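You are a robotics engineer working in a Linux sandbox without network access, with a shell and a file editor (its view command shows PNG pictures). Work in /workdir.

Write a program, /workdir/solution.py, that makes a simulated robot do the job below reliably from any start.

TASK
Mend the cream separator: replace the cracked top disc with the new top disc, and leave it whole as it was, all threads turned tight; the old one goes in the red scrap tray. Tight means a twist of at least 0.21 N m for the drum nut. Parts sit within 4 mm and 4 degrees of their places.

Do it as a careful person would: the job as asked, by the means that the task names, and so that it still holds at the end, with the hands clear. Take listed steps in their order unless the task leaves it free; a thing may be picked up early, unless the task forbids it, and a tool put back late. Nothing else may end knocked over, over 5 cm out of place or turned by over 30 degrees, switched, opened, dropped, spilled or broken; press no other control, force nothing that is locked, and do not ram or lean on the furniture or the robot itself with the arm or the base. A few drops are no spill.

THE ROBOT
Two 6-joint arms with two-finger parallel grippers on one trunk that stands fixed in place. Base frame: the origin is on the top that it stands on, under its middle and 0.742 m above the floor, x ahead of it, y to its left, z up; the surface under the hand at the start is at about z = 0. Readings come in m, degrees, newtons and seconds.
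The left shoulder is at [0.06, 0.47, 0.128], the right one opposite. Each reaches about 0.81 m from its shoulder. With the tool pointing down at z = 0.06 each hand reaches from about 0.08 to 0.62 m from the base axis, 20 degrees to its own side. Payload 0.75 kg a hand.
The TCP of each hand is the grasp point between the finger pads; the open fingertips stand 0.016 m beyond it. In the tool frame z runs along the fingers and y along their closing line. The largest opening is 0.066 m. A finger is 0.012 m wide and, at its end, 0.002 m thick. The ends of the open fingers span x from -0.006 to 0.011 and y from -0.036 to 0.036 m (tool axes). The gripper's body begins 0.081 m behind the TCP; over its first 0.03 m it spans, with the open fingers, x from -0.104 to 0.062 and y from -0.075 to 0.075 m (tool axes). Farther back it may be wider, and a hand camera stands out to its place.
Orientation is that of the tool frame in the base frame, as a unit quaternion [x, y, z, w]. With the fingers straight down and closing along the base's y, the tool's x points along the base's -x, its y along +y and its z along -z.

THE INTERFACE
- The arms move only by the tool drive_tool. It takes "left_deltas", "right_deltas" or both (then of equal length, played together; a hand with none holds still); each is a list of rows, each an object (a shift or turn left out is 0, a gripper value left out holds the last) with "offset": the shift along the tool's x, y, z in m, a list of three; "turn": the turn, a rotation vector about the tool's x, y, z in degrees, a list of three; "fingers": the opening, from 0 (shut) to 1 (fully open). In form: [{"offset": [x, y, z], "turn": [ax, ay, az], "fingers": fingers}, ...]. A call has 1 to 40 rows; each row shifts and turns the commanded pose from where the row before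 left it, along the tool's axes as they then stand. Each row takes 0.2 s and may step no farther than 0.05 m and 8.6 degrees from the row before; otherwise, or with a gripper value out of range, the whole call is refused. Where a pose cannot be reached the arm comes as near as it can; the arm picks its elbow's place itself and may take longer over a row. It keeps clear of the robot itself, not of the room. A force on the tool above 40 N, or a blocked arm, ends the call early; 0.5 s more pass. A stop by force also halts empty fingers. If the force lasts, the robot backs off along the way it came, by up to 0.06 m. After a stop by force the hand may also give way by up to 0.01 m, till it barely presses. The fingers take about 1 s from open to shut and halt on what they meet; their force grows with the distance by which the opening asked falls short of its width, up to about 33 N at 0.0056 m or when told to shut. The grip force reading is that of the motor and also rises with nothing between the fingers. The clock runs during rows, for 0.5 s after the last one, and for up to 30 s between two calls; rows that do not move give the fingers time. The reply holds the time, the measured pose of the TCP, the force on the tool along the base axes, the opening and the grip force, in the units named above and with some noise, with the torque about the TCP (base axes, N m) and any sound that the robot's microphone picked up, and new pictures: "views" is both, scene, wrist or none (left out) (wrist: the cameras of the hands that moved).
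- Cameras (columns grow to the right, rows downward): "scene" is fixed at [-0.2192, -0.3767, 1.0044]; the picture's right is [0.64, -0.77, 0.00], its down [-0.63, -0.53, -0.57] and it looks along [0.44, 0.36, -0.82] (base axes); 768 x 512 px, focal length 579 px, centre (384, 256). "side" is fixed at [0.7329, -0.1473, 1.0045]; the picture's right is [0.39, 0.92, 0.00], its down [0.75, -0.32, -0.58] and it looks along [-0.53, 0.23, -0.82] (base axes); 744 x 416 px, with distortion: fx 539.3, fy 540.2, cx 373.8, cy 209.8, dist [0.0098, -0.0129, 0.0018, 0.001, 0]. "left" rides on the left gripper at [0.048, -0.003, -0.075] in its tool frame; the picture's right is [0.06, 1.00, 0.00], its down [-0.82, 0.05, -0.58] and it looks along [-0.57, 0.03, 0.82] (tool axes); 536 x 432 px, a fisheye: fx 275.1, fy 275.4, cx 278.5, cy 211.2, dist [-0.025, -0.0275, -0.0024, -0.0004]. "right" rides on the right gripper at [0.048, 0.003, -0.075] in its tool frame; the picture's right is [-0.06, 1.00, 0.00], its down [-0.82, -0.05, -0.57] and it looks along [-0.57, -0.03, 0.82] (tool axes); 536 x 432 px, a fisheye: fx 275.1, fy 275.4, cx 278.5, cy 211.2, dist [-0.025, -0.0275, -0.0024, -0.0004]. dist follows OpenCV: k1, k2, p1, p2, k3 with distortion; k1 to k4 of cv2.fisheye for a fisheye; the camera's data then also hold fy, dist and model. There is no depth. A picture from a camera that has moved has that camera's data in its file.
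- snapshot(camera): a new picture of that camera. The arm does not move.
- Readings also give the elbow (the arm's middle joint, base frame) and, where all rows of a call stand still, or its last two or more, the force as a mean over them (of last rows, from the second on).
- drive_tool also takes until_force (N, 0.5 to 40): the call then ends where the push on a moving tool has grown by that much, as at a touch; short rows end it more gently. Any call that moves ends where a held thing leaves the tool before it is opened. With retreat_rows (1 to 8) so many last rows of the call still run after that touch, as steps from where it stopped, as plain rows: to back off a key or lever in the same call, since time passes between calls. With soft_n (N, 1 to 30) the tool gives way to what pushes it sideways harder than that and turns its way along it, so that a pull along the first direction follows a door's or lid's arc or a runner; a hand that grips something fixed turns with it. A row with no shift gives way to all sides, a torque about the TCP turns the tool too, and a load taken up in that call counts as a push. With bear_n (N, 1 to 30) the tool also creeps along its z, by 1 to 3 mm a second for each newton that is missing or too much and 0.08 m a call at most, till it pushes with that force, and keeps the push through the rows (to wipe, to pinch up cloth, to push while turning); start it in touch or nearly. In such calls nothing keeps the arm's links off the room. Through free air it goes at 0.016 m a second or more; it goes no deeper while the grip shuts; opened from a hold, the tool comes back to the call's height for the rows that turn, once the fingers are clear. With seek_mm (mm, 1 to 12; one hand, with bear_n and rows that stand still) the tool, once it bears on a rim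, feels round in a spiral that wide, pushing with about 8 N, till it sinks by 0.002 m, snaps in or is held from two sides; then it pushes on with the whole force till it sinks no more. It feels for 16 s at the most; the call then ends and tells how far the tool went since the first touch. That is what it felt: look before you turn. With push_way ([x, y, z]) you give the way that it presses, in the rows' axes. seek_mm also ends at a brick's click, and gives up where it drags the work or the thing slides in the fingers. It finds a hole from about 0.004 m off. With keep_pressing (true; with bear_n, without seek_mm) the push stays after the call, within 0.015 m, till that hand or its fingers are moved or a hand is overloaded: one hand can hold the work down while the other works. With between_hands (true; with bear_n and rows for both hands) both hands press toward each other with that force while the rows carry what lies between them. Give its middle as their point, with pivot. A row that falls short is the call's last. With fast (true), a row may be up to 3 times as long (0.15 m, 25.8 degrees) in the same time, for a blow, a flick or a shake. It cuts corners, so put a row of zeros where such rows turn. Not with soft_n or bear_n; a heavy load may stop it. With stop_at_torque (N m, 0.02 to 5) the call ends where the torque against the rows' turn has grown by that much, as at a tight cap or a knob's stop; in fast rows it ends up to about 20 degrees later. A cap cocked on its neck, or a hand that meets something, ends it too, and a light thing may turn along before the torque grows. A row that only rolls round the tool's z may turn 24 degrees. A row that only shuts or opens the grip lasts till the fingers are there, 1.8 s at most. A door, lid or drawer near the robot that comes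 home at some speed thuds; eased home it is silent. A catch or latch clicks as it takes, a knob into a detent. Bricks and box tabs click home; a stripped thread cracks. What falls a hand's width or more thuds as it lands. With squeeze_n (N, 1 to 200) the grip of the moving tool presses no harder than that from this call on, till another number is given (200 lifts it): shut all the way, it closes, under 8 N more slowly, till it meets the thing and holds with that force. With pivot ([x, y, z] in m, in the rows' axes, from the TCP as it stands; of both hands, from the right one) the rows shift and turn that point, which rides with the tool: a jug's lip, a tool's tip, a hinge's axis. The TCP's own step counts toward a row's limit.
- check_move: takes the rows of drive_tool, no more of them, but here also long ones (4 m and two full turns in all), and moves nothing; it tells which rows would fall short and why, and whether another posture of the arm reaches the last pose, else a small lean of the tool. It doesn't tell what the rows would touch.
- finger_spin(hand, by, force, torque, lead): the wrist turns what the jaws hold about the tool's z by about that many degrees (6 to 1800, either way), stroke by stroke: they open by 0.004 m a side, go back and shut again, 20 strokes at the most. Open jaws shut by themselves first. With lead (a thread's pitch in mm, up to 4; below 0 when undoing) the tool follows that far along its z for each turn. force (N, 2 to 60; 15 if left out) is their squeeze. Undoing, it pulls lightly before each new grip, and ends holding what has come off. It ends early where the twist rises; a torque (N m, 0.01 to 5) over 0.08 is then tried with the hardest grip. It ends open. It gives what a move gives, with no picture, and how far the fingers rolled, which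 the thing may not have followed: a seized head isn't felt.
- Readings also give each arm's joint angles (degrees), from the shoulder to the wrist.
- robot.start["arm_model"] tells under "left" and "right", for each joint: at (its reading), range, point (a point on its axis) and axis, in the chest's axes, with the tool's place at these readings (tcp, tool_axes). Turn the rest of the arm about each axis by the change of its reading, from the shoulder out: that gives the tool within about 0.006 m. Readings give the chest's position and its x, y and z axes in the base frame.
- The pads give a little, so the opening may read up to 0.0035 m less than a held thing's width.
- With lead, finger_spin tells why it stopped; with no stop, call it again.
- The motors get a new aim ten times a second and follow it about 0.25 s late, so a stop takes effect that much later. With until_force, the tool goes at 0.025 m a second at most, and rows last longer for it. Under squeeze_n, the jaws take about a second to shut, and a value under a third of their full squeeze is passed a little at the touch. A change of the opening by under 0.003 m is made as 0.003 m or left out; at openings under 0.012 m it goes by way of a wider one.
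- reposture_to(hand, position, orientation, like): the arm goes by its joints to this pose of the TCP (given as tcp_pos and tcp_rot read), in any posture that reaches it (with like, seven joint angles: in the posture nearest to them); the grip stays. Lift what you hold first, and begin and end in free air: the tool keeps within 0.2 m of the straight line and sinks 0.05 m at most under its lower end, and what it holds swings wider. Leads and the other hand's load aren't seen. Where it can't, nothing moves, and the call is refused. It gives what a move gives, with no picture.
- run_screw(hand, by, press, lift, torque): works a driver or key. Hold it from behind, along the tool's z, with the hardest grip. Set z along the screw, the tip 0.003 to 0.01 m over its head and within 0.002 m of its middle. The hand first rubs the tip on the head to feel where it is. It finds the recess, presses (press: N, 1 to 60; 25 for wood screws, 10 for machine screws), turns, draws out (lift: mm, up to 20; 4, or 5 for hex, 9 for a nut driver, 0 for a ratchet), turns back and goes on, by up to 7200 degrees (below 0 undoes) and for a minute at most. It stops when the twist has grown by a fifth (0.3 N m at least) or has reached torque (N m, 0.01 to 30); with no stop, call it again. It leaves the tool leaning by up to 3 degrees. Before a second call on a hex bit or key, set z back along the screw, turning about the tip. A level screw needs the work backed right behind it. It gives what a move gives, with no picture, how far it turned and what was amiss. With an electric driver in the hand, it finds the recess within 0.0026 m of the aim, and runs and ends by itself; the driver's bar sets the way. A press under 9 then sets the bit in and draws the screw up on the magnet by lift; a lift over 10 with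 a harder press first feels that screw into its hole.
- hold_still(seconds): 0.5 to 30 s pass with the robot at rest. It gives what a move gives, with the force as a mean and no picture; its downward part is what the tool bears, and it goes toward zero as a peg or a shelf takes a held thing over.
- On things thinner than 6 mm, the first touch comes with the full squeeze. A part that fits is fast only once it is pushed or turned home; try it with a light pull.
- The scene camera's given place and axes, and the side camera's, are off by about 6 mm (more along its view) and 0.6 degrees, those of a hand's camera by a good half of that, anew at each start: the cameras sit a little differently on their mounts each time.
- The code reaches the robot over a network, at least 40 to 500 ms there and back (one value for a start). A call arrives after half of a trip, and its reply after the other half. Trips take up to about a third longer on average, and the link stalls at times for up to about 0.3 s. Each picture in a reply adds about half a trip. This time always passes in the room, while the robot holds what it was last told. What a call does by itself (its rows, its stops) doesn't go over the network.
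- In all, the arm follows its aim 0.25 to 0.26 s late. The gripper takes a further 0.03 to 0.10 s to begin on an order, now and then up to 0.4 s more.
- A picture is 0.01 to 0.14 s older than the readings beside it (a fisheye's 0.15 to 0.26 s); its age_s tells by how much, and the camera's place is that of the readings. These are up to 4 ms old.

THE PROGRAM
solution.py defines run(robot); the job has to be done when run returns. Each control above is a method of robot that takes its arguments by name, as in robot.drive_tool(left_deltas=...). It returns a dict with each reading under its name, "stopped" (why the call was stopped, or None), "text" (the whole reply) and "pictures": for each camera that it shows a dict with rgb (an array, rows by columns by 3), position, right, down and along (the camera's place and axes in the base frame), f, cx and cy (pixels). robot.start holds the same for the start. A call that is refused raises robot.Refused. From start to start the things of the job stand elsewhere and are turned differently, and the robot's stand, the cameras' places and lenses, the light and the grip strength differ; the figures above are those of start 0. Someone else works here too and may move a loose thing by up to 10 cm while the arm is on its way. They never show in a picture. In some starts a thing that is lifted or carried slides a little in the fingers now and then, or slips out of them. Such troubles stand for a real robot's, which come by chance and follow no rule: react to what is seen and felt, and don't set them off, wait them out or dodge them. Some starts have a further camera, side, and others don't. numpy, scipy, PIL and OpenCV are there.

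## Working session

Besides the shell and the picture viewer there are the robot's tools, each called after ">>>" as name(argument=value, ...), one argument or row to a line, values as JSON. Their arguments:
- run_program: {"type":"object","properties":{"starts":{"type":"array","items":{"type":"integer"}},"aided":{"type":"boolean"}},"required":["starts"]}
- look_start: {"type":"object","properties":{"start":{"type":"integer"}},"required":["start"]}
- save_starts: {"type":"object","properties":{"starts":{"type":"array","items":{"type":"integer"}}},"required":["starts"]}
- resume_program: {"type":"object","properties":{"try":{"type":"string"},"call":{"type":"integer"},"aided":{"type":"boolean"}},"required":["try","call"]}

Start 0 reads:
clock: 0.0
left_tcp_pos: [0.301, 0.4698, 0.3254]
left_tcp_rot: [0.0, 1.0, 0.001, -0.004]
left_wrist_force: [0.0, -1.5, 0.1]
left_wrist_torque: [0.01, 0.03, -0.01]
left_opening: 0.066
left_grasp_force: 0.1
left_joint angles: [0.2, -19.1, 0.0, 90.8, -0.2, 108.8, 0.1]
left_elbow: [0.0181, 0.4703, 0.431]
right_tcp_pos: [0.2852, -0.2093, 0.3816]
right_tcp_rot: [-0.002, 1.0, -0.005, -0.004]
right_wrist_force: [-0.3, 0.0, 0.2]
right_wrist_torque: [0.01, -0.02, 0.02]
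right_opening: 0.066
right_grasp_force: 0.1
right_joint angles: [49.1, 6.9, 0.0, 50.2, 0.1, 123.6, 48.9]
right_elbow: [0.1219, -0.3979, 0.4191]
chest position: [-0.0001, -0.0001, 0.1278]
chest axes: [[1.0, 0.0, 0.0], [0.0, 1.0, 0.0], [0.0, 0.0, 1.0]]
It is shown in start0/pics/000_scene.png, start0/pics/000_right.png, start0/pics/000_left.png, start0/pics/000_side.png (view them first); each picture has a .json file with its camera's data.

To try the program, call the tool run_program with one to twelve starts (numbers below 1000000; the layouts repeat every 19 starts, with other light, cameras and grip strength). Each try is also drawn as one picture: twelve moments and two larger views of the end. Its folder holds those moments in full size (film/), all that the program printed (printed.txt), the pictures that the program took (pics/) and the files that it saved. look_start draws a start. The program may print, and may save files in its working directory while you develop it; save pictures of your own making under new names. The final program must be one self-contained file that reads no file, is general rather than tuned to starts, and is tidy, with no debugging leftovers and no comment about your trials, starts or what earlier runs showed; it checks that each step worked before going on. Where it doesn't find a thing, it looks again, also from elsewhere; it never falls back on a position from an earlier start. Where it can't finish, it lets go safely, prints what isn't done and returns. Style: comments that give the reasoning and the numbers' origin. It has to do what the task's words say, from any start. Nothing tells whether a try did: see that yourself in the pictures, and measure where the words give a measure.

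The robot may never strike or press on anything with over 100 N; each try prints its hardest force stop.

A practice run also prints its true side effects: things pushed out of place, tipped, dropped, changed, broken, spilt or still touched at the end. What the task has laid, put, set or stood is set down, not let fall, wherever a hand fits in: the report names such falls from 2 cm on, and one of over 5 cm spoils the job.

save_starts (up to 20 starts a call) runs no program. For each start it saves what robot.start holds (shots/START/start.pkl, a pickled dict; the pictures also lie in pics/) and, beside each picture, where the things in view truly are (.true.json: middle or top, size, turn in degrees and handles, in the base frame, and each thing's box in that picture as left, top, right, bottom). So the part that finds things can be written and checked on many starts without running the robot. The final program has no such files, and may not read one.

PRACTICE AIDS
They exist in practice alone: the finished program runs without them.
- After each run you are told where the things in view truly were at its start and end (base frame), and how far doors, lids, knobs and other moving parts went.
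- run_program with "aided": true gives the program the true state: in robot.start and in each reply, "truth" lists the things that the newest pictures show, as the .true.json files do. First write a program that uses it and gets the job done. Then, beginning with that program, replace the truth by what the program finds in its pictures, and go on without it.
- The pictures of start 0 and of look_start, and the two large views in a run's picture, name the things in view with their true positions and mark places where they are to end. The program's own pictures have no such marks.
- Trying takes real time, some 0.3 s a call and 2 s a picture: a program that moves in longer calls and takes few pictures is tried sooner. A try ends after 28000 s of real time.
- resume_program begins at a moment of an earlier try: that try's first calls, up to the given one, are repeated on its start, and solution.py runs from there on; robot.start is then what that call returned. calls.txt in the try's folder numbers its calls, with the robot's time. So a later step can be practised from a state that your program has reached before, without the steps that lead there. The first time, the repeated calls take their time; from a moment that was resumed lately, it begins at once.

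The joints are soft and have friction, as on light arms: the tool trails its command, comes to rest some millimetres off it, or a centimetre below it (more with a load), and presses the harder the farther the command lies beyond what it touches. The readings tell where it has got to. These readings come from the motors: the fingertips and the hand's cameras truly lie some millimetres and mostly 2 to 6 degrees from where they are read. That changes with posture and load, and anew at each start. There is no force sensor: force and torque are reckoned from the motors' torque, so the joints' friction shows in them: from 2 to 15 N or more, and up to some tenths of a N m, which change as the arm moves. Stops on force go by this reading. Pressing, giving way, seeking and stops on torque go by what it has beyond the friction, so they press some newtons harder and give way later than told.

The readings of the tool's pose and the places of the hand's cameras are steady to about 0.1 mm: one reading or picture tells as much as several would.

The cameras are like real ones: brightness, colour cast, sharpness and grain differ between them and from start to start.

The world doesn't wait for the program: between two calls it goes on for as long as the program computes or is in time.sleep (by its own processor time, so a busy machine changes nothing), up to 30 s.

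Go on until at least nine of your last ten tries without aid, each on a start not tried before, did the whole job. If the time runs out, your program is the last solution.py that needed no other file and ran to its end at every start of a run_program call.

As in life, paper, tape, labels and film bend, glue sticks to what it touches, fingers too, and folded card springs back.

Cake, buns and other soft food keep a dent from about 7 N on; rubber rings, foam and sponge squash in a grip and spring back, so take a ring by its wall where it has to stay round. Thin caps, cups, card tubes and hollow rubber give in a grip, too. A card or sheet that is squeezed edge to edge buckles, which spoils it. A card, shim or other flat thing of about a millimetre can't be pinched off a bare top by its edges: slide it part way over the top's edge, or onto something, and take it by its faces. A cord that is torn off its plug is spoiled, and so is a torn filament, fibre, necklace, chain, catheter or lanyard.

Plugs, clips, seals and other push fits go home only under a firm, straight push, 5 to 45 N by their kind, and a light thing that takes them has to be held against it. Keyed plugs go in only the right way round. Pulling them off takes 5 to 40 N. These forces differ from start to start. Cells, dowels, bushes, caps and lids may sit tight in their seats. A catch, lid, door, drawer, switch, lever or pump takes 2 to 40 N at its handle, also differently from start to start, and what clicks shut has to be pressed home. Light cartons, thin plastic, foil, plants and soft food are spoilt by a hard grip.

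```bash
cd /workdir; ls -laR . | head -60; cat start0/pics/*.json; nproc; free -g; python3 -c "import cv2, numpy, scipy; print(cv2.__version__, numpy.__version__, scipy.__version__)"; python3 --version
```

```text
.:
total 16
drwxr-xr-x  4 agent agent 4096 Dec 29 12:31 .
drwxr-xr-x 22 root  root  4096 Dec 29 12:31 ..
drwxr-xr-x  2 agent agent 4096 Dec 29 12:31 pics
drwxr-xr-x  3 agent agent 4096 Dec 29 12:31 start0

./pics:
total 8
drwxr-xr-x 2 agent agent 4096 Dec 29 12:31 .
drwxr-xr-x 4 agent agent 4096 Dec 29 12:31 ..

./start0:
total 12
drwxr-xr-x 3 agent agent 4096 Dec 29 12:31 .
drwxr-xr-x 4 agent agent 4096 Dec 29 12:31 ..
drwxr-xr-x 2 agent agent 4096 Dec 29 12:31 pics

./start0/pics:
total 1700
drwxr-xr-x 2 agent agent   4096 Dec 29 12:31 .
drwxr-xr-x 3 agent agent   4096 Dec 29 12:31 ..
-rw-r--r-- 1 agent agent    275 Jan  1  1970 000_left.json
-rw-r--r-- 1 agent agent 301700 Jan  1  1970 000_left.png
-rw-r--r-- 1 agent agent    278 Jan  1  1970 000_right.json
-rw-r--r-- 1 agent agent 287880 Jan  1  1970 000_right.png
-rw-r--r-- 1 agent agent    200 Jan  1  1970 000_scene.json
-rw-r--r-- 1 agent agent 644753 Jan  1  1970 000_scene.png
-rw-r--r-- 1 agent agent    274 Jan  1  1970 000_side.json
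-rw-r--r-- 1 agent agent 474913 Jan  1  1970 000_side.png
{"position": [0.2541, 0.467, 0.4013], "right": [-0.0576, 0.9983, 0.0018], "down": [0.8208, 0.0463, 0.5694], "along": [0.5684, 0.0343, -0.8221], "f": 275.1, "cx": 278.5, "cy": 211.2, "fy": 275.4, "dist": [-0.025, -0.0275, -0.0024, -0.0004], "model": "fisheye", "age_s": 0.187}{"position": [0.2385, -0.2057, 0.4561], "right": [0.0575, 0.9983, -0.0112], "down": [0.8209, -0.041, 0.5696], "along": [0.5682, -0.0419, -0.8218], "f": 275.1, "cx": 278.5, "cy": 211.2, "fy": 275.4, "dist": [-0.025, -0.0275, -0.0024, -0.0004], "model": "fisheye", "age_s": 0.181}{"position": [-0.2192, -0.3767, 1.0044], "right": [0.6394, -0.7689, 0.0], "down": [-0.6316, -0.5252, -0.5703], "along": [0.4385, 0.3646, -0.8214], "f": 579.3, "cx": 384.0, "cy": 256.0, "age_s": 0.065}{"position": [0.7329, -0.1473, 1.0045], "right": [0.3911, 0.9203, 0.0], "down": [0.7512, -0.3193, -0.5778], "along": [-0.5318, 0.226, -0.8162], "f": 539.3, "cx": 373.8, "cy": 209.8, "fy": 540.2, "dist": [0.0098, -0.0129, 0.0018, 0.001, 0], "model": "radial", "age_s": 0.098}2
               total        used        free      shared  buff/cache   available
Mem:               3           0           3           0           0           3
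Swap:              0           0           0
4.12.0 2.3.5 1.16.1
Python 3.13.15
```

View /workdir/start0/pics/000_scene.png

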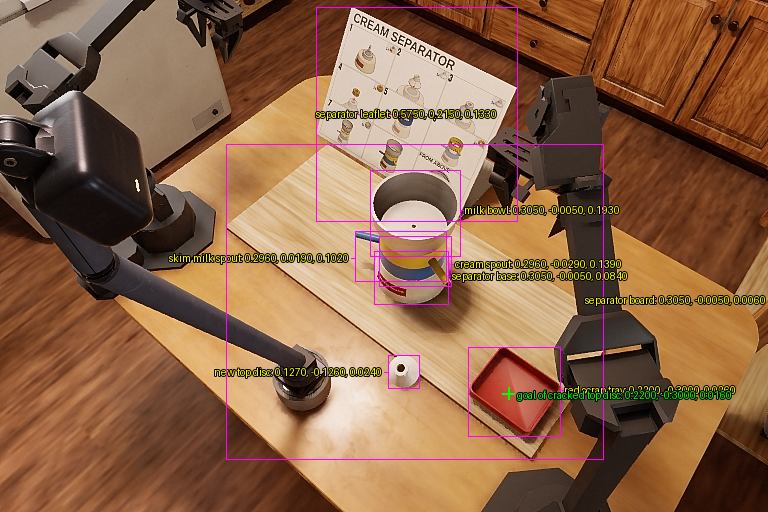

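View /workdir/start0/pics/000_right.png

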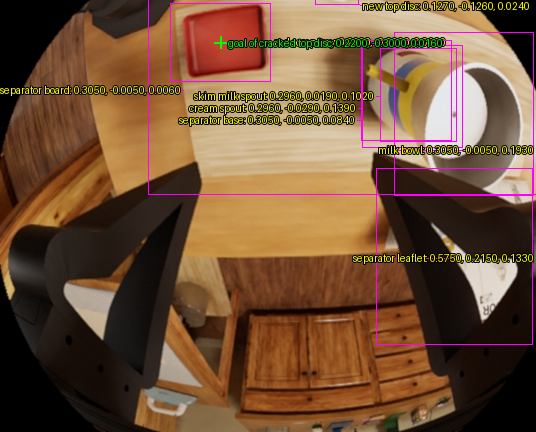

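View /workdir/start0/pics/000_left.png

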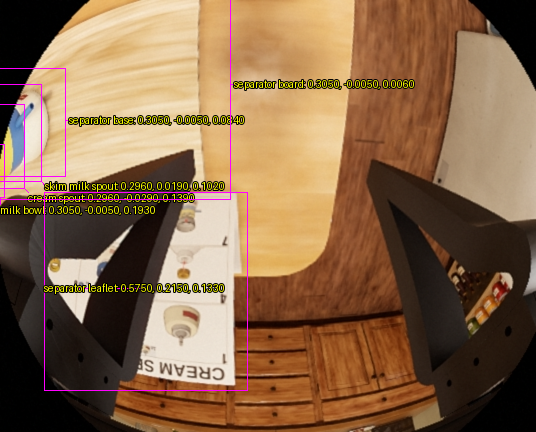

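View /workdir/start0/pics/000_side.png

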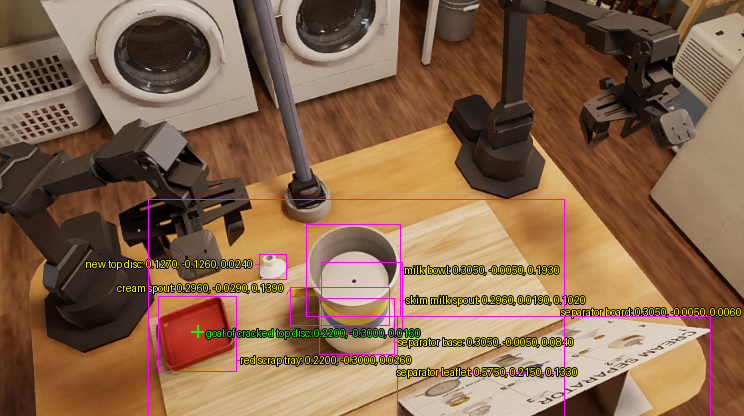

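>>> save_starts(
  starts=[0,1,2,3,4,5,6,7,8,9,10,11,12,13,14,15,16,17,18],
)

```text
shots/0: start.pkl, pics/000_scene.true.json, pics/000_right.true.json, pics/000_left.true.json, pics/000_side.true.json
shots/1: start.pkl, pics/000_scene.true.json, pics/000_right.true.json, pics/000_left.true.json, pics/000_side.true.json
shots/2: start.pkl, pics/000_scene.true.json, pics/000_right.true.json, pics/000_left.true.json, pics/000_side.true.json
shots/3: start.pkl, pics/000_scene.true.json, pics/000_right.true.json, pics/000_left.true.json, pics/000_side.true.json
shots/4: start.pkl, pics/000_scene.true.json, pics/000_right.true.json, pics/000_left.true.json, pics/000_side.true.json
shots/5: start.pkl, pics/000_scene.true.json, pics/000_right.true.json, pics/000_left.true.json, pics/000_side.true.json
shots/6: start.pkl, pics/000_scene.true.json, pics/000_right.true.json, pics/000_left.true.json, pics/000_side.true.json
shots/7: start.pkl, pics/000_scene.true.json, pics/000_right.true.json, pics/000_left.true.json, pics/000_side.true.json
shots/8: start.pkl, pics/000_scene.true.json, pics/000_right.true.json, pics/000_left.true.json, pics/000_side.true.json
shots/9: start.pkl, pics/000_scene.true.json, pics/000_right.true.json, pics/000_left.true.json, pics/000_side.true.json
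shots/10: start.pkl, pics/000_scene.true.json, pics/000_right.true.json, pics/000_left.true.json, pics/000_side.true.json
shots/11: start.pkl, pics/000_scene.true.json, pics/000_right.true.json, pics/000_left.true.json, pics/000_side.true.json
shots/12: start.pkl, pics/000_scene.true.json, pics/000_right.true.json, pics/000_left.true.json, pics/000_side.true.json
shots/13: start.pkl, pics/000_scene.true.json, pics/000_right.true.json, pics/000_left.true.json, pics/000_side.true.json
shots/14: start.pkl, pics/000_scene.true.json, pics/000_right.true.json, pics/000_left.true.json, pics/000_side.true.json
shots/15: start.pkl, pics/000_scene.true.json, pics/000_right.true.json, pics/000_left.true.json, pics/000_side.true.json
shots/16: start.pkl, pics/000_scene.true.json, pics/000_right.true.json, pics/000_left.true.json, pics/000_side.true.json
shots/17: start.pkl, pics/000_scene.true.json, pics/000_right.true.json, pics/000_left.true.json, pics/000_side.true.json
shots/18: start.pkl, pics/000_scene.true.json, pics/000_right.true.json, pics/000_left.true.json, pics/000_side.true.json
```

```bash
cd /workdir; ls shots/0 shots/0/pics; cat shots/0/pics/000_scene.true.json; echo; python3 -c "
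import pickle
s=pickle.load(open('shots/0/start.pkl','rb'))
for k,v in s.items():
    if k=='pictures':
        for c,p in v.items(): print(c,{a:(b if a!='rgb' else b.shape) for a,b in p.items()})
    else: print(k,':',v)
"
```

```text
shots/0:
pics
start.pkl

shots/0/pics:
000_left.json
000_left.png
000_left.true.json
000_right.json
000_right.png
000_right.true.json
000_scene.json
000_scene.png
000_scene.true.json
000_side.json
000_side.png
000_side.true.json
{"time_s": 0.0, "things": [{"name": "new top disc", "centre": [0.127, -0.126, 0.024], "size": [0.058, 0.055, 0.033], "yaw": 156.0, "tilt": 16, "foot_top_z": [-0.003, 0.05], "box": [388, 355, 419, 388]}, {"name": "skim milk spout", "centre": [0.296, 0.019, 0.102], "size": [0.179, 0.127, 0.04], "yaw": 110.0, "tilt": 0, "foot_top_z": [0.082, 0.122], "box": [355, 231, 446, 281]}, {"name": "cream spout", "centre": [0.296, -0.029, 0.139], "size": [0.179, 0.127, 0.047], "yaw": -110.0, "tilt": 0, "foot_top_z": [0.115, 0.162], "box": [379, 236, 451, 286]}, {"name": "milk bowl", "centre": [0.305, -0.005, 0.193], "size": [0.152, 0.152, 0.075], "yaw": -90.0, "tilt": 0, "foot_top_z": [0.155, 0.23], "box": [370, 170, 460, 256]}, {"name": "scrap", "top": [0.22, -0.3, 0.016], "size": [0.119, 0.104], "yaw": -90.0}, {"name": "red scrap tray", "centre": [0.22, -0.3, 0.026], "size": [0.125, 0.11, 0.028], "yaw": -90.0, "tilt": 0, "foot_top_z": [0.012, 0.04], "box": [468, 347, 560, 436]}, {"name": "separator base", "centre": [0.305, -0.005, 0.084], "size": [0.148, 0.148, 0.144], "yaw": -90.0, "tilt": 0, "foot_top_z": [0.012, 0.156], "box": [374, 251, 448, 304]}, {"name": "separator board", "centre": [0.305, -0.005, 0.006], "size": [0.76, 0.32, 0.012], "yaw": -90.0, "tilt": 0, "foot_top_z": [0.0, 0.012], "box": [226, 144, 603, 459]}, {"name":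 "separator leaflet", "centre": [0.575, 0.215, 0.133], "size": [0.42, 0.193, 0.265], "yaw": -90.0, "tilt": 0, "foot_top_z": [0.0, 0.265], "box": [316, 7, 517, 221]}]}
stopped : None
text : clock: 0.0
left_tcp_pos: [0.301, 0.4698, 0.3254]
left_tcp_rot: [0.0, 1.0, 0.001, -0.004]
left_wrist_force: [0.0, -1.5, 0.1]
left_wrist_torque: [0.01, 0.03, -0.01]
left_opening: 0.066
left_grasp_force: 0.1
left_joint angles: [0.2, -19.1, 0.0, 90.8, -0.2, 108.8, 0.1]
left_elbow: [0.0181, 0.4703, 0.431]
right_tcp_pos: [0.2852, -0.2093, 0.3816]
right_tcp_rot: [-0.002, 1.0, -0.005, -0.004]
right_wrist_force: [-0.3, 0.0, 0.2]
right_wrist_torque: [0.01, -0.02, 0.02]
right_opening: 0.066
right_grasp_force: 0.1
right_joint angles: [49.1, 6.9, 0.0, 50.2, 0.1, 123.6, 48.9]
right_elbow: [0.1219, -0.3979, 0.4191]
chest position: [-0.0001, -0.0001, 0.1278]
chest axes: [[1.0, 0.0, 0.0], [0.0, 1.0, 0.0], [0.0, 0.0, 1.0]]
clock : 0.0
left_tcp_pos : [0.301, 0.4698, 0.3254]
left_tcp_rot : [0.0, 1.0, 0.001, -0.004]
left_wrist_force : [0.0, -1.5, 0.1]
left_wrist_torque : [0.01, 0.03, -0.01]
left_opening : 0.066
left_grasp_force : 0.1
left_joint angles : [0.2, -19.1, 0.0, 90.8, -0.2, 108.8, 0.1]
left_elbow : [0.0181, 0.4703, 0.431]
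right_tcp_pos : [0.2852, -0.2093, 0.3816]
right_tcp_rot : [-0.002, 1.0, -0.005, -0.004]
right_wrist_force : [-0.3, 0.0, 0.2]
right_wrist_torque : [0.01, -0.02, 0.02]
right_opening : 0.066
right_grasp_force : 0.1
right_joint angles : [49.1, 6.9, 0.0, 50.2, 0.1, 123.6, 48.9]
right_elbow : [0.1219, -0.3979, 0.4191]
chest position : [-0.0001, -0.0001, 0.1278]
chest axes : [[1.0, 0.0, 0.0], [0.0, 1.0, 0.0], [0.0, 0.0, 1.0]]
scene {'position': array([-0.2192, -0.3767,  1.0044]), 'right': array([ 0.6394, -0.7689,  0.    ]), 'down': array([-0.6316, -0.5252, -0.5703]), 'along': array([ 0.4385,  0.3646, -0.8214]), 'f': 579.3, 'cx': 384.0, 'cy': 256.0, 'age_s': 0.065, 'rgb': (512, 768, 3)}
right {'position': array([ 0.2385, -0.2057,  0.4561]), 'right': array([ 0.0575,  0.9983, -0.0112]), 'down': array([ 0.8209, -0.041 ,  0.5696]), 'along': array([ 0.5682, -0.0419, -0.8218]), 'f': 275.1, 'cx': 278.5, 'cy': 211.2, 'fy': 275.4, 'dist': array([-0.025 , -0.0275, -0.0024, -0.0004]), 'model': 'fisheye', 'age_s': 0.181, 'rgb': (432, 536, 3)}
left {'position': array([0.2541, 0.467 , 0.4013]), 'right': array([-0.0576,  0.9983,  0.0018]), 'down': array([0.8208, 0.0463, 0.5694]), 'along': array([ 0.5684,  0.0343, -0.8221]), 'f': 275.1, 'cx': 278.5, 'cy': 211.2, 'fy': 275.4, 'dist': array([-0.025 , -0.0275, -0.0024, -0.0004]), 'model': 'fisheye', 'age_s': 0.187, 'rgb': (432, 536, 3)}
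side {'position': array([ 0.7329, -0.1473,  1.0045]), 'right': array([0.3911, 0.9203, 0.    ]), 'down': array([ 0.7512, -0.3193, -0.5778]), 'along': array([-0.5318,  0.226 , -0.8162]), 'f': 539.3, 'cx': 373.8, 'cy': 209.8, 'fy': 540.2, 'dist': array([ 0.0098, -0.0129,  0.0018,  0.001 ,  0.    ]), 'model': 'radial', 'age_s': 0.098, 'rgb': (416, 744, 3)}
arm_model : {'left': {'at': [0.2, -19.13, 0.01, 90.84, -0.16, 108.82, 0.06], 'range': [[-175.0, 175.0], [-104.0, 70.0], [0.0, 0.0], [2.0, 178.0], [-175.0, 175.0], [-105.0, 126.0], [-175.0, 175.0]], 'point': [[0.06, 0.47, -0.048], [0.06, 0.47, 0.0], [0.06, 0.47, 0.0], [0.018, 0.4701, 0.303], [0.2078, 0.4695, 0.3658], [0.3028, 0.4692, 0.3971], [0.3018, 0.4694, 0.2924]], 'axis': [[0.0, 0.0, -1.0], [0.0034, 1.0, 0.0], [0.0, 0.0, 0.0], [0.0034, 1.0, 0.0], [-0.9495, 0.0033, -0.3138], [0.0026, 1.0, 0.0026], [0.0092, -0.0026, 1.0]], 'slides': [False, False, False, False, False, False, False], 'tcp': [0.301, 0.4697, 0.1974], 'tool_axes': [[-1.0, 0.0007, 0.0084], [0.0007, 1.0, 0.0026], [-0.0084, 0.0026, -1.0]]}, 'right': {'at': [49.13, 6.93, 0.0, 50.21, 0.07, 123.65, 48.92], 'range': [[-175.0, 175.0], [-104.0, 70.0], [0.0, 0.0], [2.0, 178.0], [-175.0, 175.0], [-105.0, 126.0], [-175.0, 175.0]], 'point': [[0.06, -0.47, -0.048], [0.06, -0.47, 0.0], [0.06, -0.47, 0.0], [0.1224, -0.3979, 0.2907], [0.2323, -0.2709, 0.3992], [0.2873, -0.2073, 0.4534], [0.2862, -0.2084, 0.3487]], 'axis': [[0.0, 0.0, 1.0], [-0.7562, 0.6543, 0.0], [0.0, 0.0, 0.0], [-0.7562, 0.6543, 0.0], [0.5497, 0.6353, 0.5425], [-0.7567, 0.6538, 0.0011], [-0.0098, -0.0097, -0.9999]], 'slides': [False, False, False, False, False, False, False], 'tcp': [0.2854, -0.2093, 0.2537], 'tool_axes': [[-1.0, -0.0035, 0.0091], [-0.0036, 0.9999, -0.0097], [-0.009, -0.0097, -0.9999]]}}
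```

```bash
cd /workdir; python3 -c "
import json,pickle
for i in range(19):
    t=json.load(open(f'shots/{i}/pics/000_scene.true.json'))
    s=pickle.load(open(f'shots/{i}/start.pkl','rb'))
    print('=====',i, s['left_tcp_pos'], s['right_tcp_pos'], s['pictures']['scene']['position'], list(s['pictures']))
    for o in (t if isinstance(t,list) else t.get('things',t)):
        print('  ',{k:v for k,v in o.items() if 'box' not in k})
"
```

```text
===== 0 [0.301, 0.4698, 0.3254] [0.2852, -0.2093, 0.3816] [-0.2192 -0.3767  1.0044] ['scene', 'right', 'left', 'side']
   {'name': 'new top disc', 'centre': [0.127, -0.126, 0.024], 'size': [0.058, 0.055, 0.033], 'yaw': 156.0, 'tilt': 16, 'foot_top_z': [-0.003, 0.05]}
   {'name': 'skim milk spout', 'centre': [0.296, 0.019, 0.102], 'size': [0.179, 0.127, 0.04], 'yaw': 110.0, 'tilt': 0, 'foot_top_z': [0.082, 0.122]}
   {'name': 'cream spout', 'centre': [0.296, -0.029, 0.139], 'size': [0.179, 0.127, 0.047], 'yaw': -110.0, 'tilt': 0, 'foot_top_z': [0.115, 0.162]}
   {'name': 'milk bowl', 'centre': [0.305, -0.005, 0.193], 'size': [0.152, 0.152, 0.075], 'yaw': -90.0, 'tilt': 0, 'foot_top_z': [0.155, 0.23]}
   {'name': 'scrap', 'top': [0.22, -0.3, 0.016], 'size': [0.119, 0.104], 'yaw': -90.0}
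   {'name': 'red scrap tray', 'centre': [0.22, -0.3, 0.026], 'size': [0.125, 0.11, 0.028], 'yaw': -90.0, 'tilt': 0, 'foot_top_z': [0.012, 0.04]}
   {'name': 'separator base', 'centre': [0.305, -0.005, 0.084], 'size': [0.148, 0.148, 0.144], 'yaw': -90.0, 'tilt': 0, 'foot_top_z': [0.012, 0.156]}
   {'name': 'separator board', 'centre': [0.305, -0.005, 0.006], 'size': [0.76, 0.32, 0.012], 'yaw': -90.0, 'tilt': 0, 'foot_top_z': [0.0, 0.012]}
   {'name': 'separator leaflet', 'centre': [0.575, 0.215, 0.133], 'size': [0.42, 0.193, 0.265], 'yaw': -90.0, 'tilt': 0, 'foot_top_z': [0.0, 0.265]}
===== 1 [0.3003, 0.4705, 0.3247] [0.2769, -0.2199, 0.3821] [-0.1623  0.6938  0.8264] ['scene', 'right', 'left', 'side']
   {'name': 'new top disc', 'centre': [0.236, -0.162, 0.029], 'size': [0.058, 0.055, 0.033], 'yaw': 148.0, 'tilt': 0, 'foot_top_z': [0.012, 0.045]}
   {'name': 'skim milk spout', 'centre': [0.296, 0.02, 0.102], 'size': [0.179, 0.127, 0.04], 'yaw': 110.0, 'tilt': 0, 'foot_top_z': [0.082, 0.122]}
   {'name': 'cream spout', 'centre': [0.296, -0.029, 0.139], 'size': [0.179, 0.127, 0.047], 'yaw': -110.0, 'tilt': 0, 'foot_top_z': [0.115, 0.162]}
   {'name': 'milk bowl', 'centre': [0.305, -0.005, 0.193], 'size': [0.152, 0.152, 0.075], 'yaw': -90.0, 'tilt': 0, 'foot_top_z': [0.155, 0.23]}
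   {'name': 'scrap', 'top': [0.22, -0.3, 0.016], 'size': [0.119, 0.104], 'yaw': -90.0}
   {'name': 'red scrap tray', 'centre': [0.22, -0.3, 0.026], 'size': [0.125, 0.11, 0.028], 'yaw': -90.0, 'tilt': 0, 'foot_top_z': [0.012, 0.04]}
   {'name': 'separator base', 'centre': [0.305, -0.005, 0.084], 'size': [0.148, 0.148, 0.144], 'yaw': -90.0, 'tilt': 0, 'foot_top_z': [0.012, 0.156]}
   {'name': 'separator board', 'centre': [0.305, -0.005, 0.006], 'size': [0.76, 0.32, 0.012], 'yaw': -90.0, 'tilt': 0, 'foot_top_z': [0.0, 0.012]}
===== 2 [0.3005, 0.4706, 0.3251] [0.2858, -0.306, 0.3827] [-0.4077  0.8648  1.0499] ['scene', 'right', 'left', 'side']
   {'name': 'new top disc', 'centre': [0.176, -0.202, 0.024], 'size': [0.058, 0.055, 0.033], 'yaw': -79.0, 'tilt': 16, 'foot_top_z': [-0.001, 0.049]}
   {'name': 'skim milk spout', 'centre': [0.346, -0.03, 0.102], 'size': [0.179, 0.127, 0.04], 'yaw': 110.0, 'tilt': 0, 'foot_top_z': [0.082, 0.122]}
   {'name': 'cream spout', 'centre': [0.346, -0.079, 0.139], 'size': [0.179, 0.127, 0.047], 'yaw': -110.0, 'tilt': 0, 'foot_top_z': [0.115, 0.162]}
   {'name': 'milk bowl', 'centre': [0.355, -0.055, 0.193], 'size': [0.152, 0.152, 0.075], 'yaw': -90.0, 'tilt': 0, 'foot_top_z': [0.155, 0.23]}
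   {'name': 'scrap', 'top': [0.27, -0.35, 0.016], 'size': [0.119, 0.104], 'yaw': -90.0}
   {'name': 'red scrap tray', 'centre': [0.27, -0.35, 0.026], 'size': [0.125, 0.11, 0.028], 'yaw': -90.0, 'tilt': 0, 'foot_top_z': [0.012, 0.04]}
   {'name': 'separator base', 'centre': [0.355, -0.055, 0.084], 'size': [0.148, 0.148, 0.144], 'yaw': -90.0, 'tilt': 0, 'foot_top_z': [0.012, 0.156]}
===== 3 [0.3008, 0.4699, 0.325] [0.3009, -0.4702, 0.3253] [-0.1524  0.4526  1.0601] ['scene', 'right', 'left', 'side']
   {'name': 'new top disc', 'centre': [0.216, -0.004, 0.029], 'size': [0.058, 0.055, 0.033], 'yaw': 62.0, 'tilt': 0, 'foot_top_z': [0.012, 0.045]}
   {'name': 'skim milk spout', 'centre': [0.346, 0.069, 0.102], 'size': [0.179, 0.127, 0.04], 'yaw': 110.0, 'tilt': 0, 'foot_top_z': [0.082, 0.122]}
   {'name': 'cream spout', 'centre': [0.346, 0.021, 0.139], 'size': [0.179, 0.127, 0.047], 'yaw': -110.0, 'tilt': 0, 'foot_top_z': [0.115, 0.162]}
   {'name': 'milk bowl', 'centre': [0.355, 0.045, 0.193], 'size': [0.152, 0.152, 0.075], 'yaw': -90.0, 'tilt': 0, 'foot_top_z': [0.155, 0.23]}
   {'name': 'scrap', 'top': [0.3, -0.183, 0.016], 'size': [0.119, 0.104], 'yaw': -107.0}
   {'name': 'red scrap tray', 'centre': [0.3, -0.183, 0.026], 'size': [0.125, 0.11, 0.028], 'yaw': -107.0, 'tilt': 0, 'foot_top_z': [0.012, 0.04]}
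   {'name': 'separator leaflet', 'centre': [0.625, 0.265, 0.133], 'size': [0.42, 0.193, 0.265], 'yaw': -90.0, 'tilt': 0, 'foot_top_z': [0.0, 0.265]}
===== 4 [0.3003, 0.4701, 0.3252] [0.2879, -0.2054, 0.3818] [-0.3607  0.7475  1.1881] ['scene', 'right', 'left', 'side']
   {'name': 'new top disc', 'centre': [0.19, -0.142, 0.029], 'size': [0.058, 0.055, 0.033], 'yaw': 28.0, 'tilt': 0, 'foot_top_z': [0.012, 0.045]}
   {'name': 'skim milk spout', 'centre': [0.296, 0.02, 0.102], 'size': [0.179, 0.127, 0.04], 'yaw': 110.0, 'tilt': 0, 'foot_top_z': [0.082, 0.122]}
   {'name': 'cream spout', 'centre': [0.296, -0.029, 0.139], 'size': [0.179, 0.127, 0.047], 'yaw': -110.0, 'tilt': 0, 'foot_top_z': [0.115, 0.162]}
   {'name': 'milk bowl', 'centre': [0.305, -0.005, 0.193], 'size': [0.152, 0.152, 0.075], 'yaw': -90.0, 'tilt': 0, 'foot_top_z': [0.155, 0.23]}
   {'name': 'scrap', 'top': [0.22, -0.3, 0.016], 'size': [0.119, 0.104], 'yaw': -90.0}
   {'name': 'red scrap tray', 'centre': [0.22, -0.3, 0.026], 'size': [0.125, 0.11, 0.028], 'yaw': -90.0, 'tilt': 0, 'foot_top_z': [0.012, 0.04]}
   {'name': 'separator base', 'centre': [0.305, -0.005, 0.084], 'size': [0.148, 0.148, 0.144], 'yaw': -90.0, 'tilt': 0, 'foot_top_z': [0.012, 0.156]}
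   {'name': 'separator board', 'centre': [0.305, -0.005, 0.006], 'size': [0.76, 0.32, 0.012], 'yaw': -90.0, 'tilt': 0, 'foot_top_z': [0.0, 0.012]}
   {'name': 'separator leaflet', 'centre': [0.585, 0.237, 0.133], 'size': [0.42, 0.193, 0.265], 'yaw': -91.0, 'tilt': 0, 'foot_top_z': [0.0, 0.265]}
===== 5 [0.3005, 0.4698, 0.3247] [0.2728, -0.3175, 0.3827] [-0.2119  0.4741  0.99  ] ['scene', 'right', 'left', 'side']
   {'name': 'new top disc', 'centre': [0.202, -0.218, 0.029], 'size': [0.058, 0.055, 0.033], 'yaw': -153.0, 'tilt': 0, 'foot_top_z': [0.012, 0.045]}
   {'name': 'skim milk spout', 'centre': [0.346, -0.031, 0.102], 'size': [0.179, 0.127, 0.04], 'yaw': 110.0, 'tilt': 0, 'foot_top_z': [0.082, 0.122]}
   {'name': 'cream spout', 'centre': [0.346, -0.079, 0.139], 'size': [0.179, 0.127, 0.047], 'yaw': -110.0, 'tilt': 0, 'foot_top_z': [0.115, 0.162]}
   {'name': 'milk bowl', 'centre': [0.355, -0.055, 0.193], 'size': [0.152, 0.152, 0.075], 'yaw': -90.0, 'tilt': 0, 'foot_top_z': [0.155, 0.23]}
   {'name': 'scrap', 'top': [0.27, -0.35, 0.016], 'size': [0.119, 0.104], 'yaw': -90.0}
   {'name': 'red scrap tray', 'centre': [0.27, -0.35, 0.026], 'size': [0.125, 0.11, 0.028], 'yaw': -90.0, 'tilt': 0, 'foot_top_z': [0.012, 0.04]}
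   {'name': 'separator base', 'centre': [0.355, -0.055, 0.084], 'size': [0.148, 0.148, 0.144], 'yaw': -90.0, 'tilt': 0, 'foot_top_z': [0.012, 0.156]}
===== 6 [0.3003, 0.4707, 0.3251] [0.2971, -0.2946, 0.3823] [-0.3807  0.8684  1.0552] ['scene', 'right', 'left', 'side']
   {'name': 'new top disc', 'centre': [0.214, -0.145, 0.029], 'size': [0.058, 0.055, 0.033], 'yaw': 161.0, 'tilt': 0, 'foot_top_z': [0.012, 0.045]}
   {'name': 'skim milk spout', 'centre': [0.346, -0.03, 0.102], 'size': [0.179, 0.127, 0.04], 'yaw': 110.0, 'tilt': 0, 'foot_top_z': [0.082, 0.122]}
   {'name': 'cream spout', 'centre': [0.346, -0.079, 0.139], 'size': [0.179, 0.127, 0.047], 'yaw': -110.0, 'tilt': 0, 'foot_top_z': [0.115, 0.162]}
   {'name': 'milk bowl', 'centre': [0.355, -0.055, 0.193], 'size': [0.152, 0.152, 0.075], 'yaw': -90.0, 'tilt': 0, 'foot_top_z': [0.155, 0.23]}
   {'name': 'scrap', 'top': [0.27, -0.35, 0.016], 'size': [0.119, 0.104], 'yaw': -90.0}
   {'name': 'red scrap tray', 'centre': [0.27, -0.35, 0.026], 'size': [0.125, 0.11, 0.028], 'yaw': -90.0, 'tilt': 0, 'foot_top_z': [0.012, 0.04]}
   {'name': 'separator base', 'centre': [0.355, -0.055, 0.084], 'size': [0.148, 0.148, 0.144], 'yaw': -90.0, 'tilt': 0, 'foot_top_z': [0.012, 0.156]}
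===== 7 [0.3006, 0.4707, 0.3253] [0.3006, -0.4697, 0.325] [-1.3130e-01 -2.0000e-04  1.1971e+00] ['scene', 'right', 'left', 'side']
   {'name': 'new top disc', 'centre': [0.229, 0.048, 0.029], 'size': [0.058, 0.055, 0.033], 'yaw': 121.0, 'tilt': 0, 'foot_top_z': [0.012, 0.045]}
   {'name': 'skim milk spout', 'centre': [0.346, 0.069, 0.102], 'size': [0.179, 0.127, 0.04], 'yaw': 110.0, 'tilt': 0, 'foot_top_z': [0.082, 0.122]}
   {'name': 'cream spout', 'centre': [0.346, 0.021, 0.139], 'size': [0.179, 0.127, 0.047], 'yaw': -110.0, 'tilt': 0, 'foot_top_z': [0.115, 0.162]}
   {'name': 'milk bowl', 'centre': [0.355, 0.045, 0.193], 'size': [0.152, 0.152, 0.075], 'yaw': -90.0, 'tilt': 0, 'foot_top_z': [0.155, 0.23]}
   {'name': 'scrap', 'top': [0.27, -0.25, 0.016], 'size': [0.119, 0.104], 'yaw': -90.0}
   {'name': 'red scrap tray', 'centre': [0.27, -0.25, 0.026], 'size': [0.125, 0.11, 0.028], 'yaw': -90.0, 'tilt': 0, 'foot_top_z': [0.012, 0.04]}
   {'name': 'separator leaflet', 'centre': [0.627, 0.283, 0.133], 'size': [0.42, 0.193, 0.265], 'yaw': -89.0, 'tilt': 0, 'foot_top_z': [0.0, 0.265]}
===== 8 [0.3005, 0.4704, 0.3249] [0.3005, -0.4693, 0.3248] [-0.1052 -0.4896  1.024 ] ['scene', 'right', 'left', 'side']
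   {'name': 'new top disc', 'centre': [0.177, -0.13, 0.024], 'size': [0.058, 0.055, 0.033], 'yaw': 25.0, 'tilt': 17, 'foot_top_z': [-0.003, 0.051]}
   {'name': 'skim milk spout', 'centre': [0.346, 0.069, 0.102], 'size': [0.179, 0.127, 0.04], 'yaw': 110.0, 'tilt': 0, 'foot_top_z': [0.082, 0.122]}
   {'name': 'cream spout', 'centre': [0.346, 0.021, 0.139], 'size': [0.179, 0.127, 0.047], 'yaw': -110.0, 'tilt': 0, 'foot_top_z': [0.115, 0.162]}
   {'name': 'milk bowl', 'centre': [0.355, 0.045, 0.193], 'size': [0.152, 0.152, 0.075], 'yaw': -90.0, 'tilt': 0, 'foot_top_z': [0.155, 0.23]}
   {'name': 'scrap', 'top': [0.27, -0.25, 0.016], 'size': [0.119, 0.104], 'yaw': -90.0}
   {'name': 'red scrap tray', 'centre': [0.27, -0.25, 0.026], 'size': [0.125, 0.11, 0.028], 'yaw': -90.0, 'tilt': 0, 'foot_top_z': [0.012, 0.04]}
===== 9 [0.3008, 0.4705, 0.3249] [0.3005, -0.4701, 0.3248] [-0.2938  0.5925  0.8499] ['scene', 'right', 'left', 'side']
   {'name': 'new top disc', 'centre': [0.235, -0.095, 0.029], 'size': [0.058, 0.055, 0.033], 'yaw': 18.0, 'tilt': 0, 'foot_top_z': [0.012, 0.045]}
   {'name': 'skim milk spout', 'centre': [0.346, 0.069, 0.102], 'size': [0.179, 0.127, 0.04], 'yaw': 110.0, 'tilt': 0, 'foot_top_z': [0.082, 0.122]}
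   {'name': 'cream spout', 'centre': [0.346, 0.021, 0.139], 'size': [0.179, 0.127, 0.047], 'yaw': -110.0, 'tilt': 0, 'foot_top_z': [0.115, 0.162]}
   {'name': 'milk bowl', 'centre': [0.355, 0.045, 0.193], 'size': [0.152, 0.152, 0.075], 'yaw': -90.0, 'tilt': 0, 'foot_top_z': [0.155, 0.23]}
   {'name': 'scrap', 'top': [0.27, -0.25, 0.016], 'size': [0.119, 0.104], 'yaw': -90.0}
   {'name': 'red scrap tray', 'centre': [0.27, -0.25, 0.026], 'size': [0.125, 0.11, 0.028], 'yaw': -90.0, 'tilt': 0, 'foot_top_z': [0.012, 0.04]}
   {'name': 'separator leaflet', 'centre': [0.631, 0.27, 0.133], 'size': [0.42, 0.193, 0.265], 'yaw': -91.0, 'tilt': 0, 'foot_top_z': [0.0, 0.265]}
===== 10 [0.3004, 0.4706, 0.3248] [0.2899, -0.3022, 0.3822] [-0.2251  0.5682  0.9279] ['scene', 'right', 'left', 'side']
   {'name': 'new top disc', 'centre': [0.176, -0.189, 0.024], 'size': [0.058, 0.055, 0.033], 'yaw': -19.0, 'tilt': 16, 'foot_top_z': [-0.002, 0.05]}
   {'name': 'skim milk spout', 'centre': [0.346, -0.03, 0.102], 'size': [0.179, 0.127, 0.04], 'yaw': 110.0, 'tilt': 0, 'foot_top_z': [0.082, 0.122]}
   {'name': 'cream spout', 'centre': [0.346, -0.079, 0.139], 'size': [0.179, 0.127, 0.047], 'yaw': -110.0, 'tilt': 0, 'foot_top_z': [0.115, 0.162]}
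   {'name': 'milk bowl', 'centre': [0.355, -0.055, 0.193], 'size': [0.152, 0.152, 0.075], 'yaw': -90.0, 'tilt': 0, 'foot_top_z': [0.155, 0.23]}
   {'name': 'scrap', 'top': [0.316, -0.266, 0.016], 'size': [0.119, 0.104], 'yaw': -24.0}
   {'name': 'red scrap tray', 'centre': [0.316, -0.266, 0.026], 'size': [0.125, 0.11, 0.028], 'yaw': -24.0, 'tilt': 0, 'foot_top_z': [0.012, 0.04]}
   {'name': 'separator base', 'centre': [0.355, -0.055, 0.084], 'size': [0.148, 0.148, 0.144], 'yaw': -90.0, 'tilt': 0, 'foot_top_z': [0.012, 0.156]}
===== 11 [0.3004, 0.4699, 0.3248] [0.2867, -0.3053, 0.3823] [-0.4019  0.8346  1.0811] ['scene', 'right', 'left', 'side']
   {'name': 'new top disc', 'centre': [0.18, -0.174, 0.024], 'size': [0.058, 0.055, 0.033], 'yaw': -36.0, 'tilt': 17, 'foot_top_z': [-0.003, 0.052]}
   {'name': 'skim milk spout', 'centre': [0.346, -0.03, 0.102], 'size': [0.179, 0.127, 0.04], 'yaw': 110.0, 'tilt': 0, 'foot_top_z': [0.082, 0.122]}
   {'name': 'cream spout', 'centre': [0.346, -0.079, 0.139], 'size': [0.179, 0.127, 0.047], 'yaw': -110.0, 'tilt': 0, 'foot_top_z': [0.115, 0.162]}
   {'name': 'milk bowl', 'centre': [0.355, -0.055, 0.193], 'size': [0.152, 0.152, 0.075], 'yaw': -90.0, 'tilt': 0, 'foot_top_z': [0.155, 0.23]}
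   {'name': 'scrap', 'top': [0.27, -0.35, 0.016], 'size': [0.119, 0.104], 'yaw': -90.0}
   {'name': 'red scrap tray', 'centre': [0.27, -0.35, 0.026], 'size': [0.125, 0.11, 0.028], 'yaw': -90.0, 'tilt': 0, 'foot_top_z': [0.012, 0.04]}
   {'name': 'separator base', 'centre': [0.355, -0.055, 0.084], 'size': [0.148, 0.148, 0.144], 'yaw': -90.0, 'tilt': 0, 'foot_top_z': [0.012, 0.156]}
===== 12 [0.3007, 0.47, 0.3247] [0.3005, -0.4699, 0.3248] [-0.1738  0.5771  1.0181] ['scene', 'right', 'left', 'side']
   {'name': 'new top disc', 'centre': [0.228, -0.093, 0.029], 'size': [0.058, 0.055, 0.033], 'yaw': -164.0, 'tilt': 0, 'foot_top_z': [0.012, 0.045]}
   {'name': 'skim milk spout', 'centre': [0.346, 0.069, 0.102], 'size': [0.179, 0.127, 0.04], 'yaw': 110.0, 'tilt': 0, 'foot_top_z': [0.082, 0.122]}
   {'name': 'cream spout', 'centre': [0.346, 0.021, 0.139], 'size': [0.179, 0.127, 0.047], 'yaw': -110.0, 'tilt': 0, 'foot_top_z': [0.115, 0.162]}
   {'name': 'milk bowl', 'centre': [0.355, 0.045, 0.193], 'size': [0.152, 0.152, 0.075], 'yaw': -90.0, 'tilt': 0, 'foot_top_z': [0.155, 0.23]}
   {'name': 'scrap', 'top': [0.27, -0.25, 0.016], 'size': [0.119, 0.104], 'yaw': -90.0}
   {'name': 'red scrap tray', 'centre': [0.27, -0.25, 0.026], 'size': [0.125, 0.11, 0.028], 'yaw': -90.0, 'tilt': 0, 'foot_top_z': [0.012, 0.04]}
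   {'name': 'separator leaflet', 'centre': [0.63, 0.321, 0.133], 'size': [0.42, 0.193, 0.265], 'yaw': -91.0, 'tilt': 0, 'foot_top_z': [0.0, 0.265]}
===== 13 [0.3005, 0.4701, 0.325] [0.3002, -0.4705, 0.325] [-0.1208 -0.4381  1.0764] ['scene', 'right', 'left', 'side']
   {'name': 'new top disc', 'centre': [0.25, -0.122, 0.029], 'size': [0.058, 0.055, 0.033], 'yaw': 87.0, 'tilt': 0, 'foot_top_z': [0.012, 0.045]}
   {'name': 'skim milk spout', 'centre': [0.346, 0.069, 0.102], 'size': [0.179, 0.127, 0.04], 'yaw': 110.0, 'tilt': 0, 'foot_top_z': [0.082, 0.122]}
   {'name': 'cream spout', 'centre': [0.346, 0.021, 0.139], 'size': [0.179, 0.127, 0.047], 'yaw': -110.0, 'tilt': 0, 'foot_top_z': [0.115, 0.162]}
   {'name': 'milk bowl', 'centre': [0.355, 0.045, 0.193], 'size': [0.152, 0.152, 0.075], 'yaw': -90.0, 'tilt': 0, 'foot_top_z': [0.155, 0.23]}
   {'name': 'scrap', 'top': [0.27, -0.25, 0.016], 'size': [0.119, 0.104], 'yaw': -90.0}
   {'name': 'red scrap tray', 'centre': [0.27, -0.25, 0.026], 'size': [0.125, 0.11, 0.028], 'yaw': -90.0, 'tilt': 0, 'foot_top_z': [0.012, 0.04]}
   {'name': 'separator leaflet', 'centre': [0.634, 0.274, 0.133], 'size': [0.42, 0.193, 0.265], 'yaw': -90.0, 'tilt': 0, 'foot_top_z': [0.0, 0.265]}
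===== 14 [0.3003, 0.4699, 0.3249] [0.3028, -0.2888, 0.382] [-0.7248  1.0413  1.2479] ['scene', 'right', 'left', 'side']
   {'name': 'new top disc', 'centre': [0.206, -0.109, 0.029], 'size': [0.058, 0.055, 0.033], 'yaw': 54.0, 'tilt': 0, 'foot_top_z': [0.012, 0.045]}
   {'name': 'skim milk spout', 'centre': [0.346, -0.031, 0.102], 'size': [0.179, 0.127, 0.04], 'yaw': 110.0, 'tilt': 0, 'foot_top_z': [0.082, 0.122]}
   {'name': 'cream spout', 'centre': [0.346, -0.079, 0.139], 'size': [0.179, 0.127, 0.047], 'yaw': -110.0, 'tilt': 0, 'foot_top_z': [0.115, 0.162]}
   {'name': 'milk bowl', 'centre': [0.355, -0.055, 0.193], 'size': [0.152, 0.152, 0.075], 'yaw': -90.0, 'tilt': 0, 'foot_top_z': [0.155, 0.23]}
   {'name': 'scrap', 'top': [0.27, -0.35, 0.016], 'size': [0.119, 0.104], 'yaw': -90.0}
   {'name': 'red scrap tray', 'centre': [0.27, -0.35, 0.026], 'size': [0.125, 0.11, 0.028], 'yaw': -90.0, 'tilt': 0, 'foot_top_z': [0.012, 0.04]}
   {'name': 'separator base', 'centre': [0.355, -0.055, 0.084], 'size': [0.148, 0.148, 0.144], 'yaw': -90.0, 'tilt': 0, 'foot_top_z': [0.012, 0.156]}
   {'name': 'separator board', 'centre': [0.355, -0.055, 0.006], 'size': [0.76, 0.32, 0.012], 'yaw': -90.0, 'tilt': 0, 'foot_top_z': [0.0, 0.012]}
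===== 15 [0.3007, 0.4704, 0.3251] [0.3103, -0.2811, 0.3818] [-0.2006  0.7381  1.2667] ['scene', 'right', 'left', 'side']
   {'name': 'new top disc', 'centre': [0.232, -0.192, 0.029], 'size': [0.058, 0.055, 0.033], 'yaw': -169.0, 'tilt': 0, 'foot_top_z': [0.012, 0.045]}
   {'name': 'skim milk spout', 'centre': [0.346, -0.031, 0.102], 'size': [0.179, 0.127, 0.04], 'yaw': 110.0, 'tilt': 0, 'foot_top_z': [0.082, 0.122]}
   {'name': 'cream spout', 'centre': [0.346, -0.079, 0.139], 'size': [0.179, 0.127, 0.047], 'yaw': -110.0, 'tilt': 0, 'foot_top_z': [0.115, 0.162]}
   {'name': 'milk bowl', 'centre': [0.355, -0.055, 0.193], 'size': [0.152, 0.152, 0.075], 'yaw': -90.0, 'tilt': 0, 'foot_top_z': [0.155, 0.23]}
   {'name': 'scrap', 'top': [0.27, -0.35, 0.016], 'size': [0.119, 0.104], 'yaw': -90.0}
   {'name': 'red scrap tray', 'centre': [0.27, -0.35, 0.026], 'size': [0.125, 0.11, 0.028], 'yaw': -90.0, 'tilt': 0, 'foot_top_z': [0.012, 0.04]}
   {'name': 'separator base', 'centre': [0.355, -0.055, 0.084], 'size': [0.148, 0.148, 0.144], 'yaw': -90.0, 'tilt': 0, 'foot_top_z': [0.012, 0.156]}
   {'name': 'separator board', 'centre': [0.355, -0.055, 0.006], 'size': [0.76, 0.32, 0.012], 'yaw': -90.0, 'tilt': 0, 'foot_top_z': [0.0, 0.012]}
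===== 16 [0.3006, 0.47, 0.3253] [0.3007, -0.4697, 0.3255] [-0.3969  0.6445  1.2672] ['scene', 'right', 'left', 'side']
   {'name': 'new top disc', 'centre': [0.204, -0.11, 0.029], 'size': [0.058, 0.055, 0.033], 'yaw': 123.0, 'tilt': 0, 'foot_top_z': [0.012, 0.045]}
   {'name': 'skim milk spout', 'centre': [0.346, 0.069, 0.102], 'size': [0.179, 0.127, 0.04], 'yaw': 110.0, 'tilt': 0, 'foot_top_z': [0.082, 0.122]}
   {'name': 'cream spout', 'centre': [0.346, 0.021, 0.139], 'size': [0.179, 0.127, 0.047], 'yaw': -110.0, 'tilt': 0, 'foot_top_z': [0.115, 0.162]}
   {'name': 'milk bowl', 'centre': [0.355, 0.045, 0.193], 'size': [0.152, 0.152, 0.075], 'yaw': -90.0, 'tilt': 0, 'foot_top_z': [0.155, 0.23]}
   {'name': 'scrap', 'top': [0.27, -0.25, 0.016], 'size': [0.119, 0.104], 'yaw': -90.0}
   {'name': 'red scrap tray', 'centre': [0.27, -0.25, 0.026], 'size': [0.125, 0.11, 0.028], 'yaw': -90.0, 'tilt': 0, 'foot_top_z': [0.012, 0.04]}
   {'name': 'separator leaflet', 'centre': [0.625, 0.265, 0.133], 'size': [0.42, 0.193, 0.265], 'yaw': -90.0, 'tilt': 0, 'foot_top_z': [0.0, 0.265]}
===== 17 [0.3005, 0.4706, 0.3247] [0.3007, -0.47, 0.3257] [-0.3045  0.6258  0.7666] ['scene', 'right', 'left', 'side']
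   {'name': 'new top disc', 'centre': [0.253, -0.141, 0.029], 'size': [0.058, 0.055, 0.033], 'yaw': 93.0, 'tilt': 0, 'foot_top_z': [0.012, 0.045]}
   {'name': 'skim milk spout', 'centre': [0.346, 0.069, 0.102], 'size': [0.179, 0.127, 0.04], 'yaw': 110.0, 'tilt': 0, 'foot_top_z': [0.082, 0.122]}
   {'name': 'cream spout', 'centre': [0.346, 0.021, 0.139], 'size': [0.179, 0.127, 0.047], 'yaw': -110.0, 'tilt': 0, 'foot_top_z': [0.115, 0.162]}
   {'name': 'milk bowl', 'centre': [0.355, 0.045, 0.193], 'size': [0.152, 0.152, 0.075], 'yaw': -90.0, 'tilt': 0, 'foot_top_z': [0.155, 0.23]}
   {'name': 'scrap', 'top': [0.27, -0.25, 0.016], 'size': [0.119, 0.104], 'yaw': -90.0}
   {'name': 'red scrap tray', 'centre': [0.27, -0.25, 0.026], 'size': [0.125, 0.11, 0.028], 'yaw': -90.0, 'tilt': 0, 'foot_top_z': [0.012, 0.04]}
===== 18 [0.3004, 0.4697, 0.325] [0.2678, -0.2318, 0.3825] [-0.118  -0.4115  1.0191] ['scene', 'right', 'left', 'side']
   {'name': 'new top disc', 'centre': [0.329, -0.228, 0.029], 'size': [0.058, 0.055, 0.033], 'yaw': -87.0, 'tilt': 0, 'foot_top_z': [0.012, 0.045]}
   {'name': 'skim milk spout', 'centre': [0.346, -0.03, 0.102], 'size': [0.179, 0.127, 0.04], 'yaw': 110.0, 'tilt': 0, 'foot_top_z': [0.082, 0.122]}
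   {'name': 'cream spout', 'centre': [0.346, -0.079, 0.139], 'size': [0.179, 0.127, 0.047], 'yaw': -110.0, 'tilt': 0, 'foot_top_z': [0.115, 0.162]}
   {'name': 'milk bowl', 'centre': [0.355, -0.055, 0.193], 'size': [0.152, 0.152, 0.075], 'yaw': -90.0, 'tilt': 0, 'foot_top_z': [0.155, 0.23]}
   {'name': 'scrap', 'top': [0.27, -0.35, 0.016], 'size': [0.119, 0.104], 'yaw': -90.0}
   {'name': 'red scrap tray', 'centre': [0.27, -0.35, 0.026], 'size': [0.125, 0.11, 0.028], 'yaw': -90.0, 'tilt': 0, 'foot_top_z': [0.012, 0.04]}
   {'name': 'separator base', 'centre': [0.355, -0.055, 0.084], 'size': [0.148, 0.148, 0.144], 'yaw': -90.0, 'tilt': 0, 'foot_top_z': [0.012, 0.156]}
   {'name': 'separator board', 'centre': [0.355, -0.055, 0.006], 'size': [0.76, 0.32, 0.012], 'yaw': -90.0, 'tilt': 0, 'foot_top_z': [0.0, 0.012]}
```

```bash
cd /workdir; mkdir -p v; python3 -c "
from PIL import Image
im=Image.open('shots/0/pics/000_scene.png').crop((300,0,540,320)); im.resize((960,1280),Image.LANCZOS).save('v/a.png')
for cam in ['scene','side']:
  for part in range(2):
    ims=[Image.open(f'shots/{i}/pics/000_{cam}.png') for i in range(part*9+1,part*9+10)]
    W=Image.new('RGB',(660*3,440*3))
    for k,im in enumerate(ims):
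        im=im.copy(); im.thumbnail((660,440)); W.paste(im,((k%3)*660,(k//3)*440))
    W.save(f'v/{cam}{part}.png')
"
```

```text
(no output)
```

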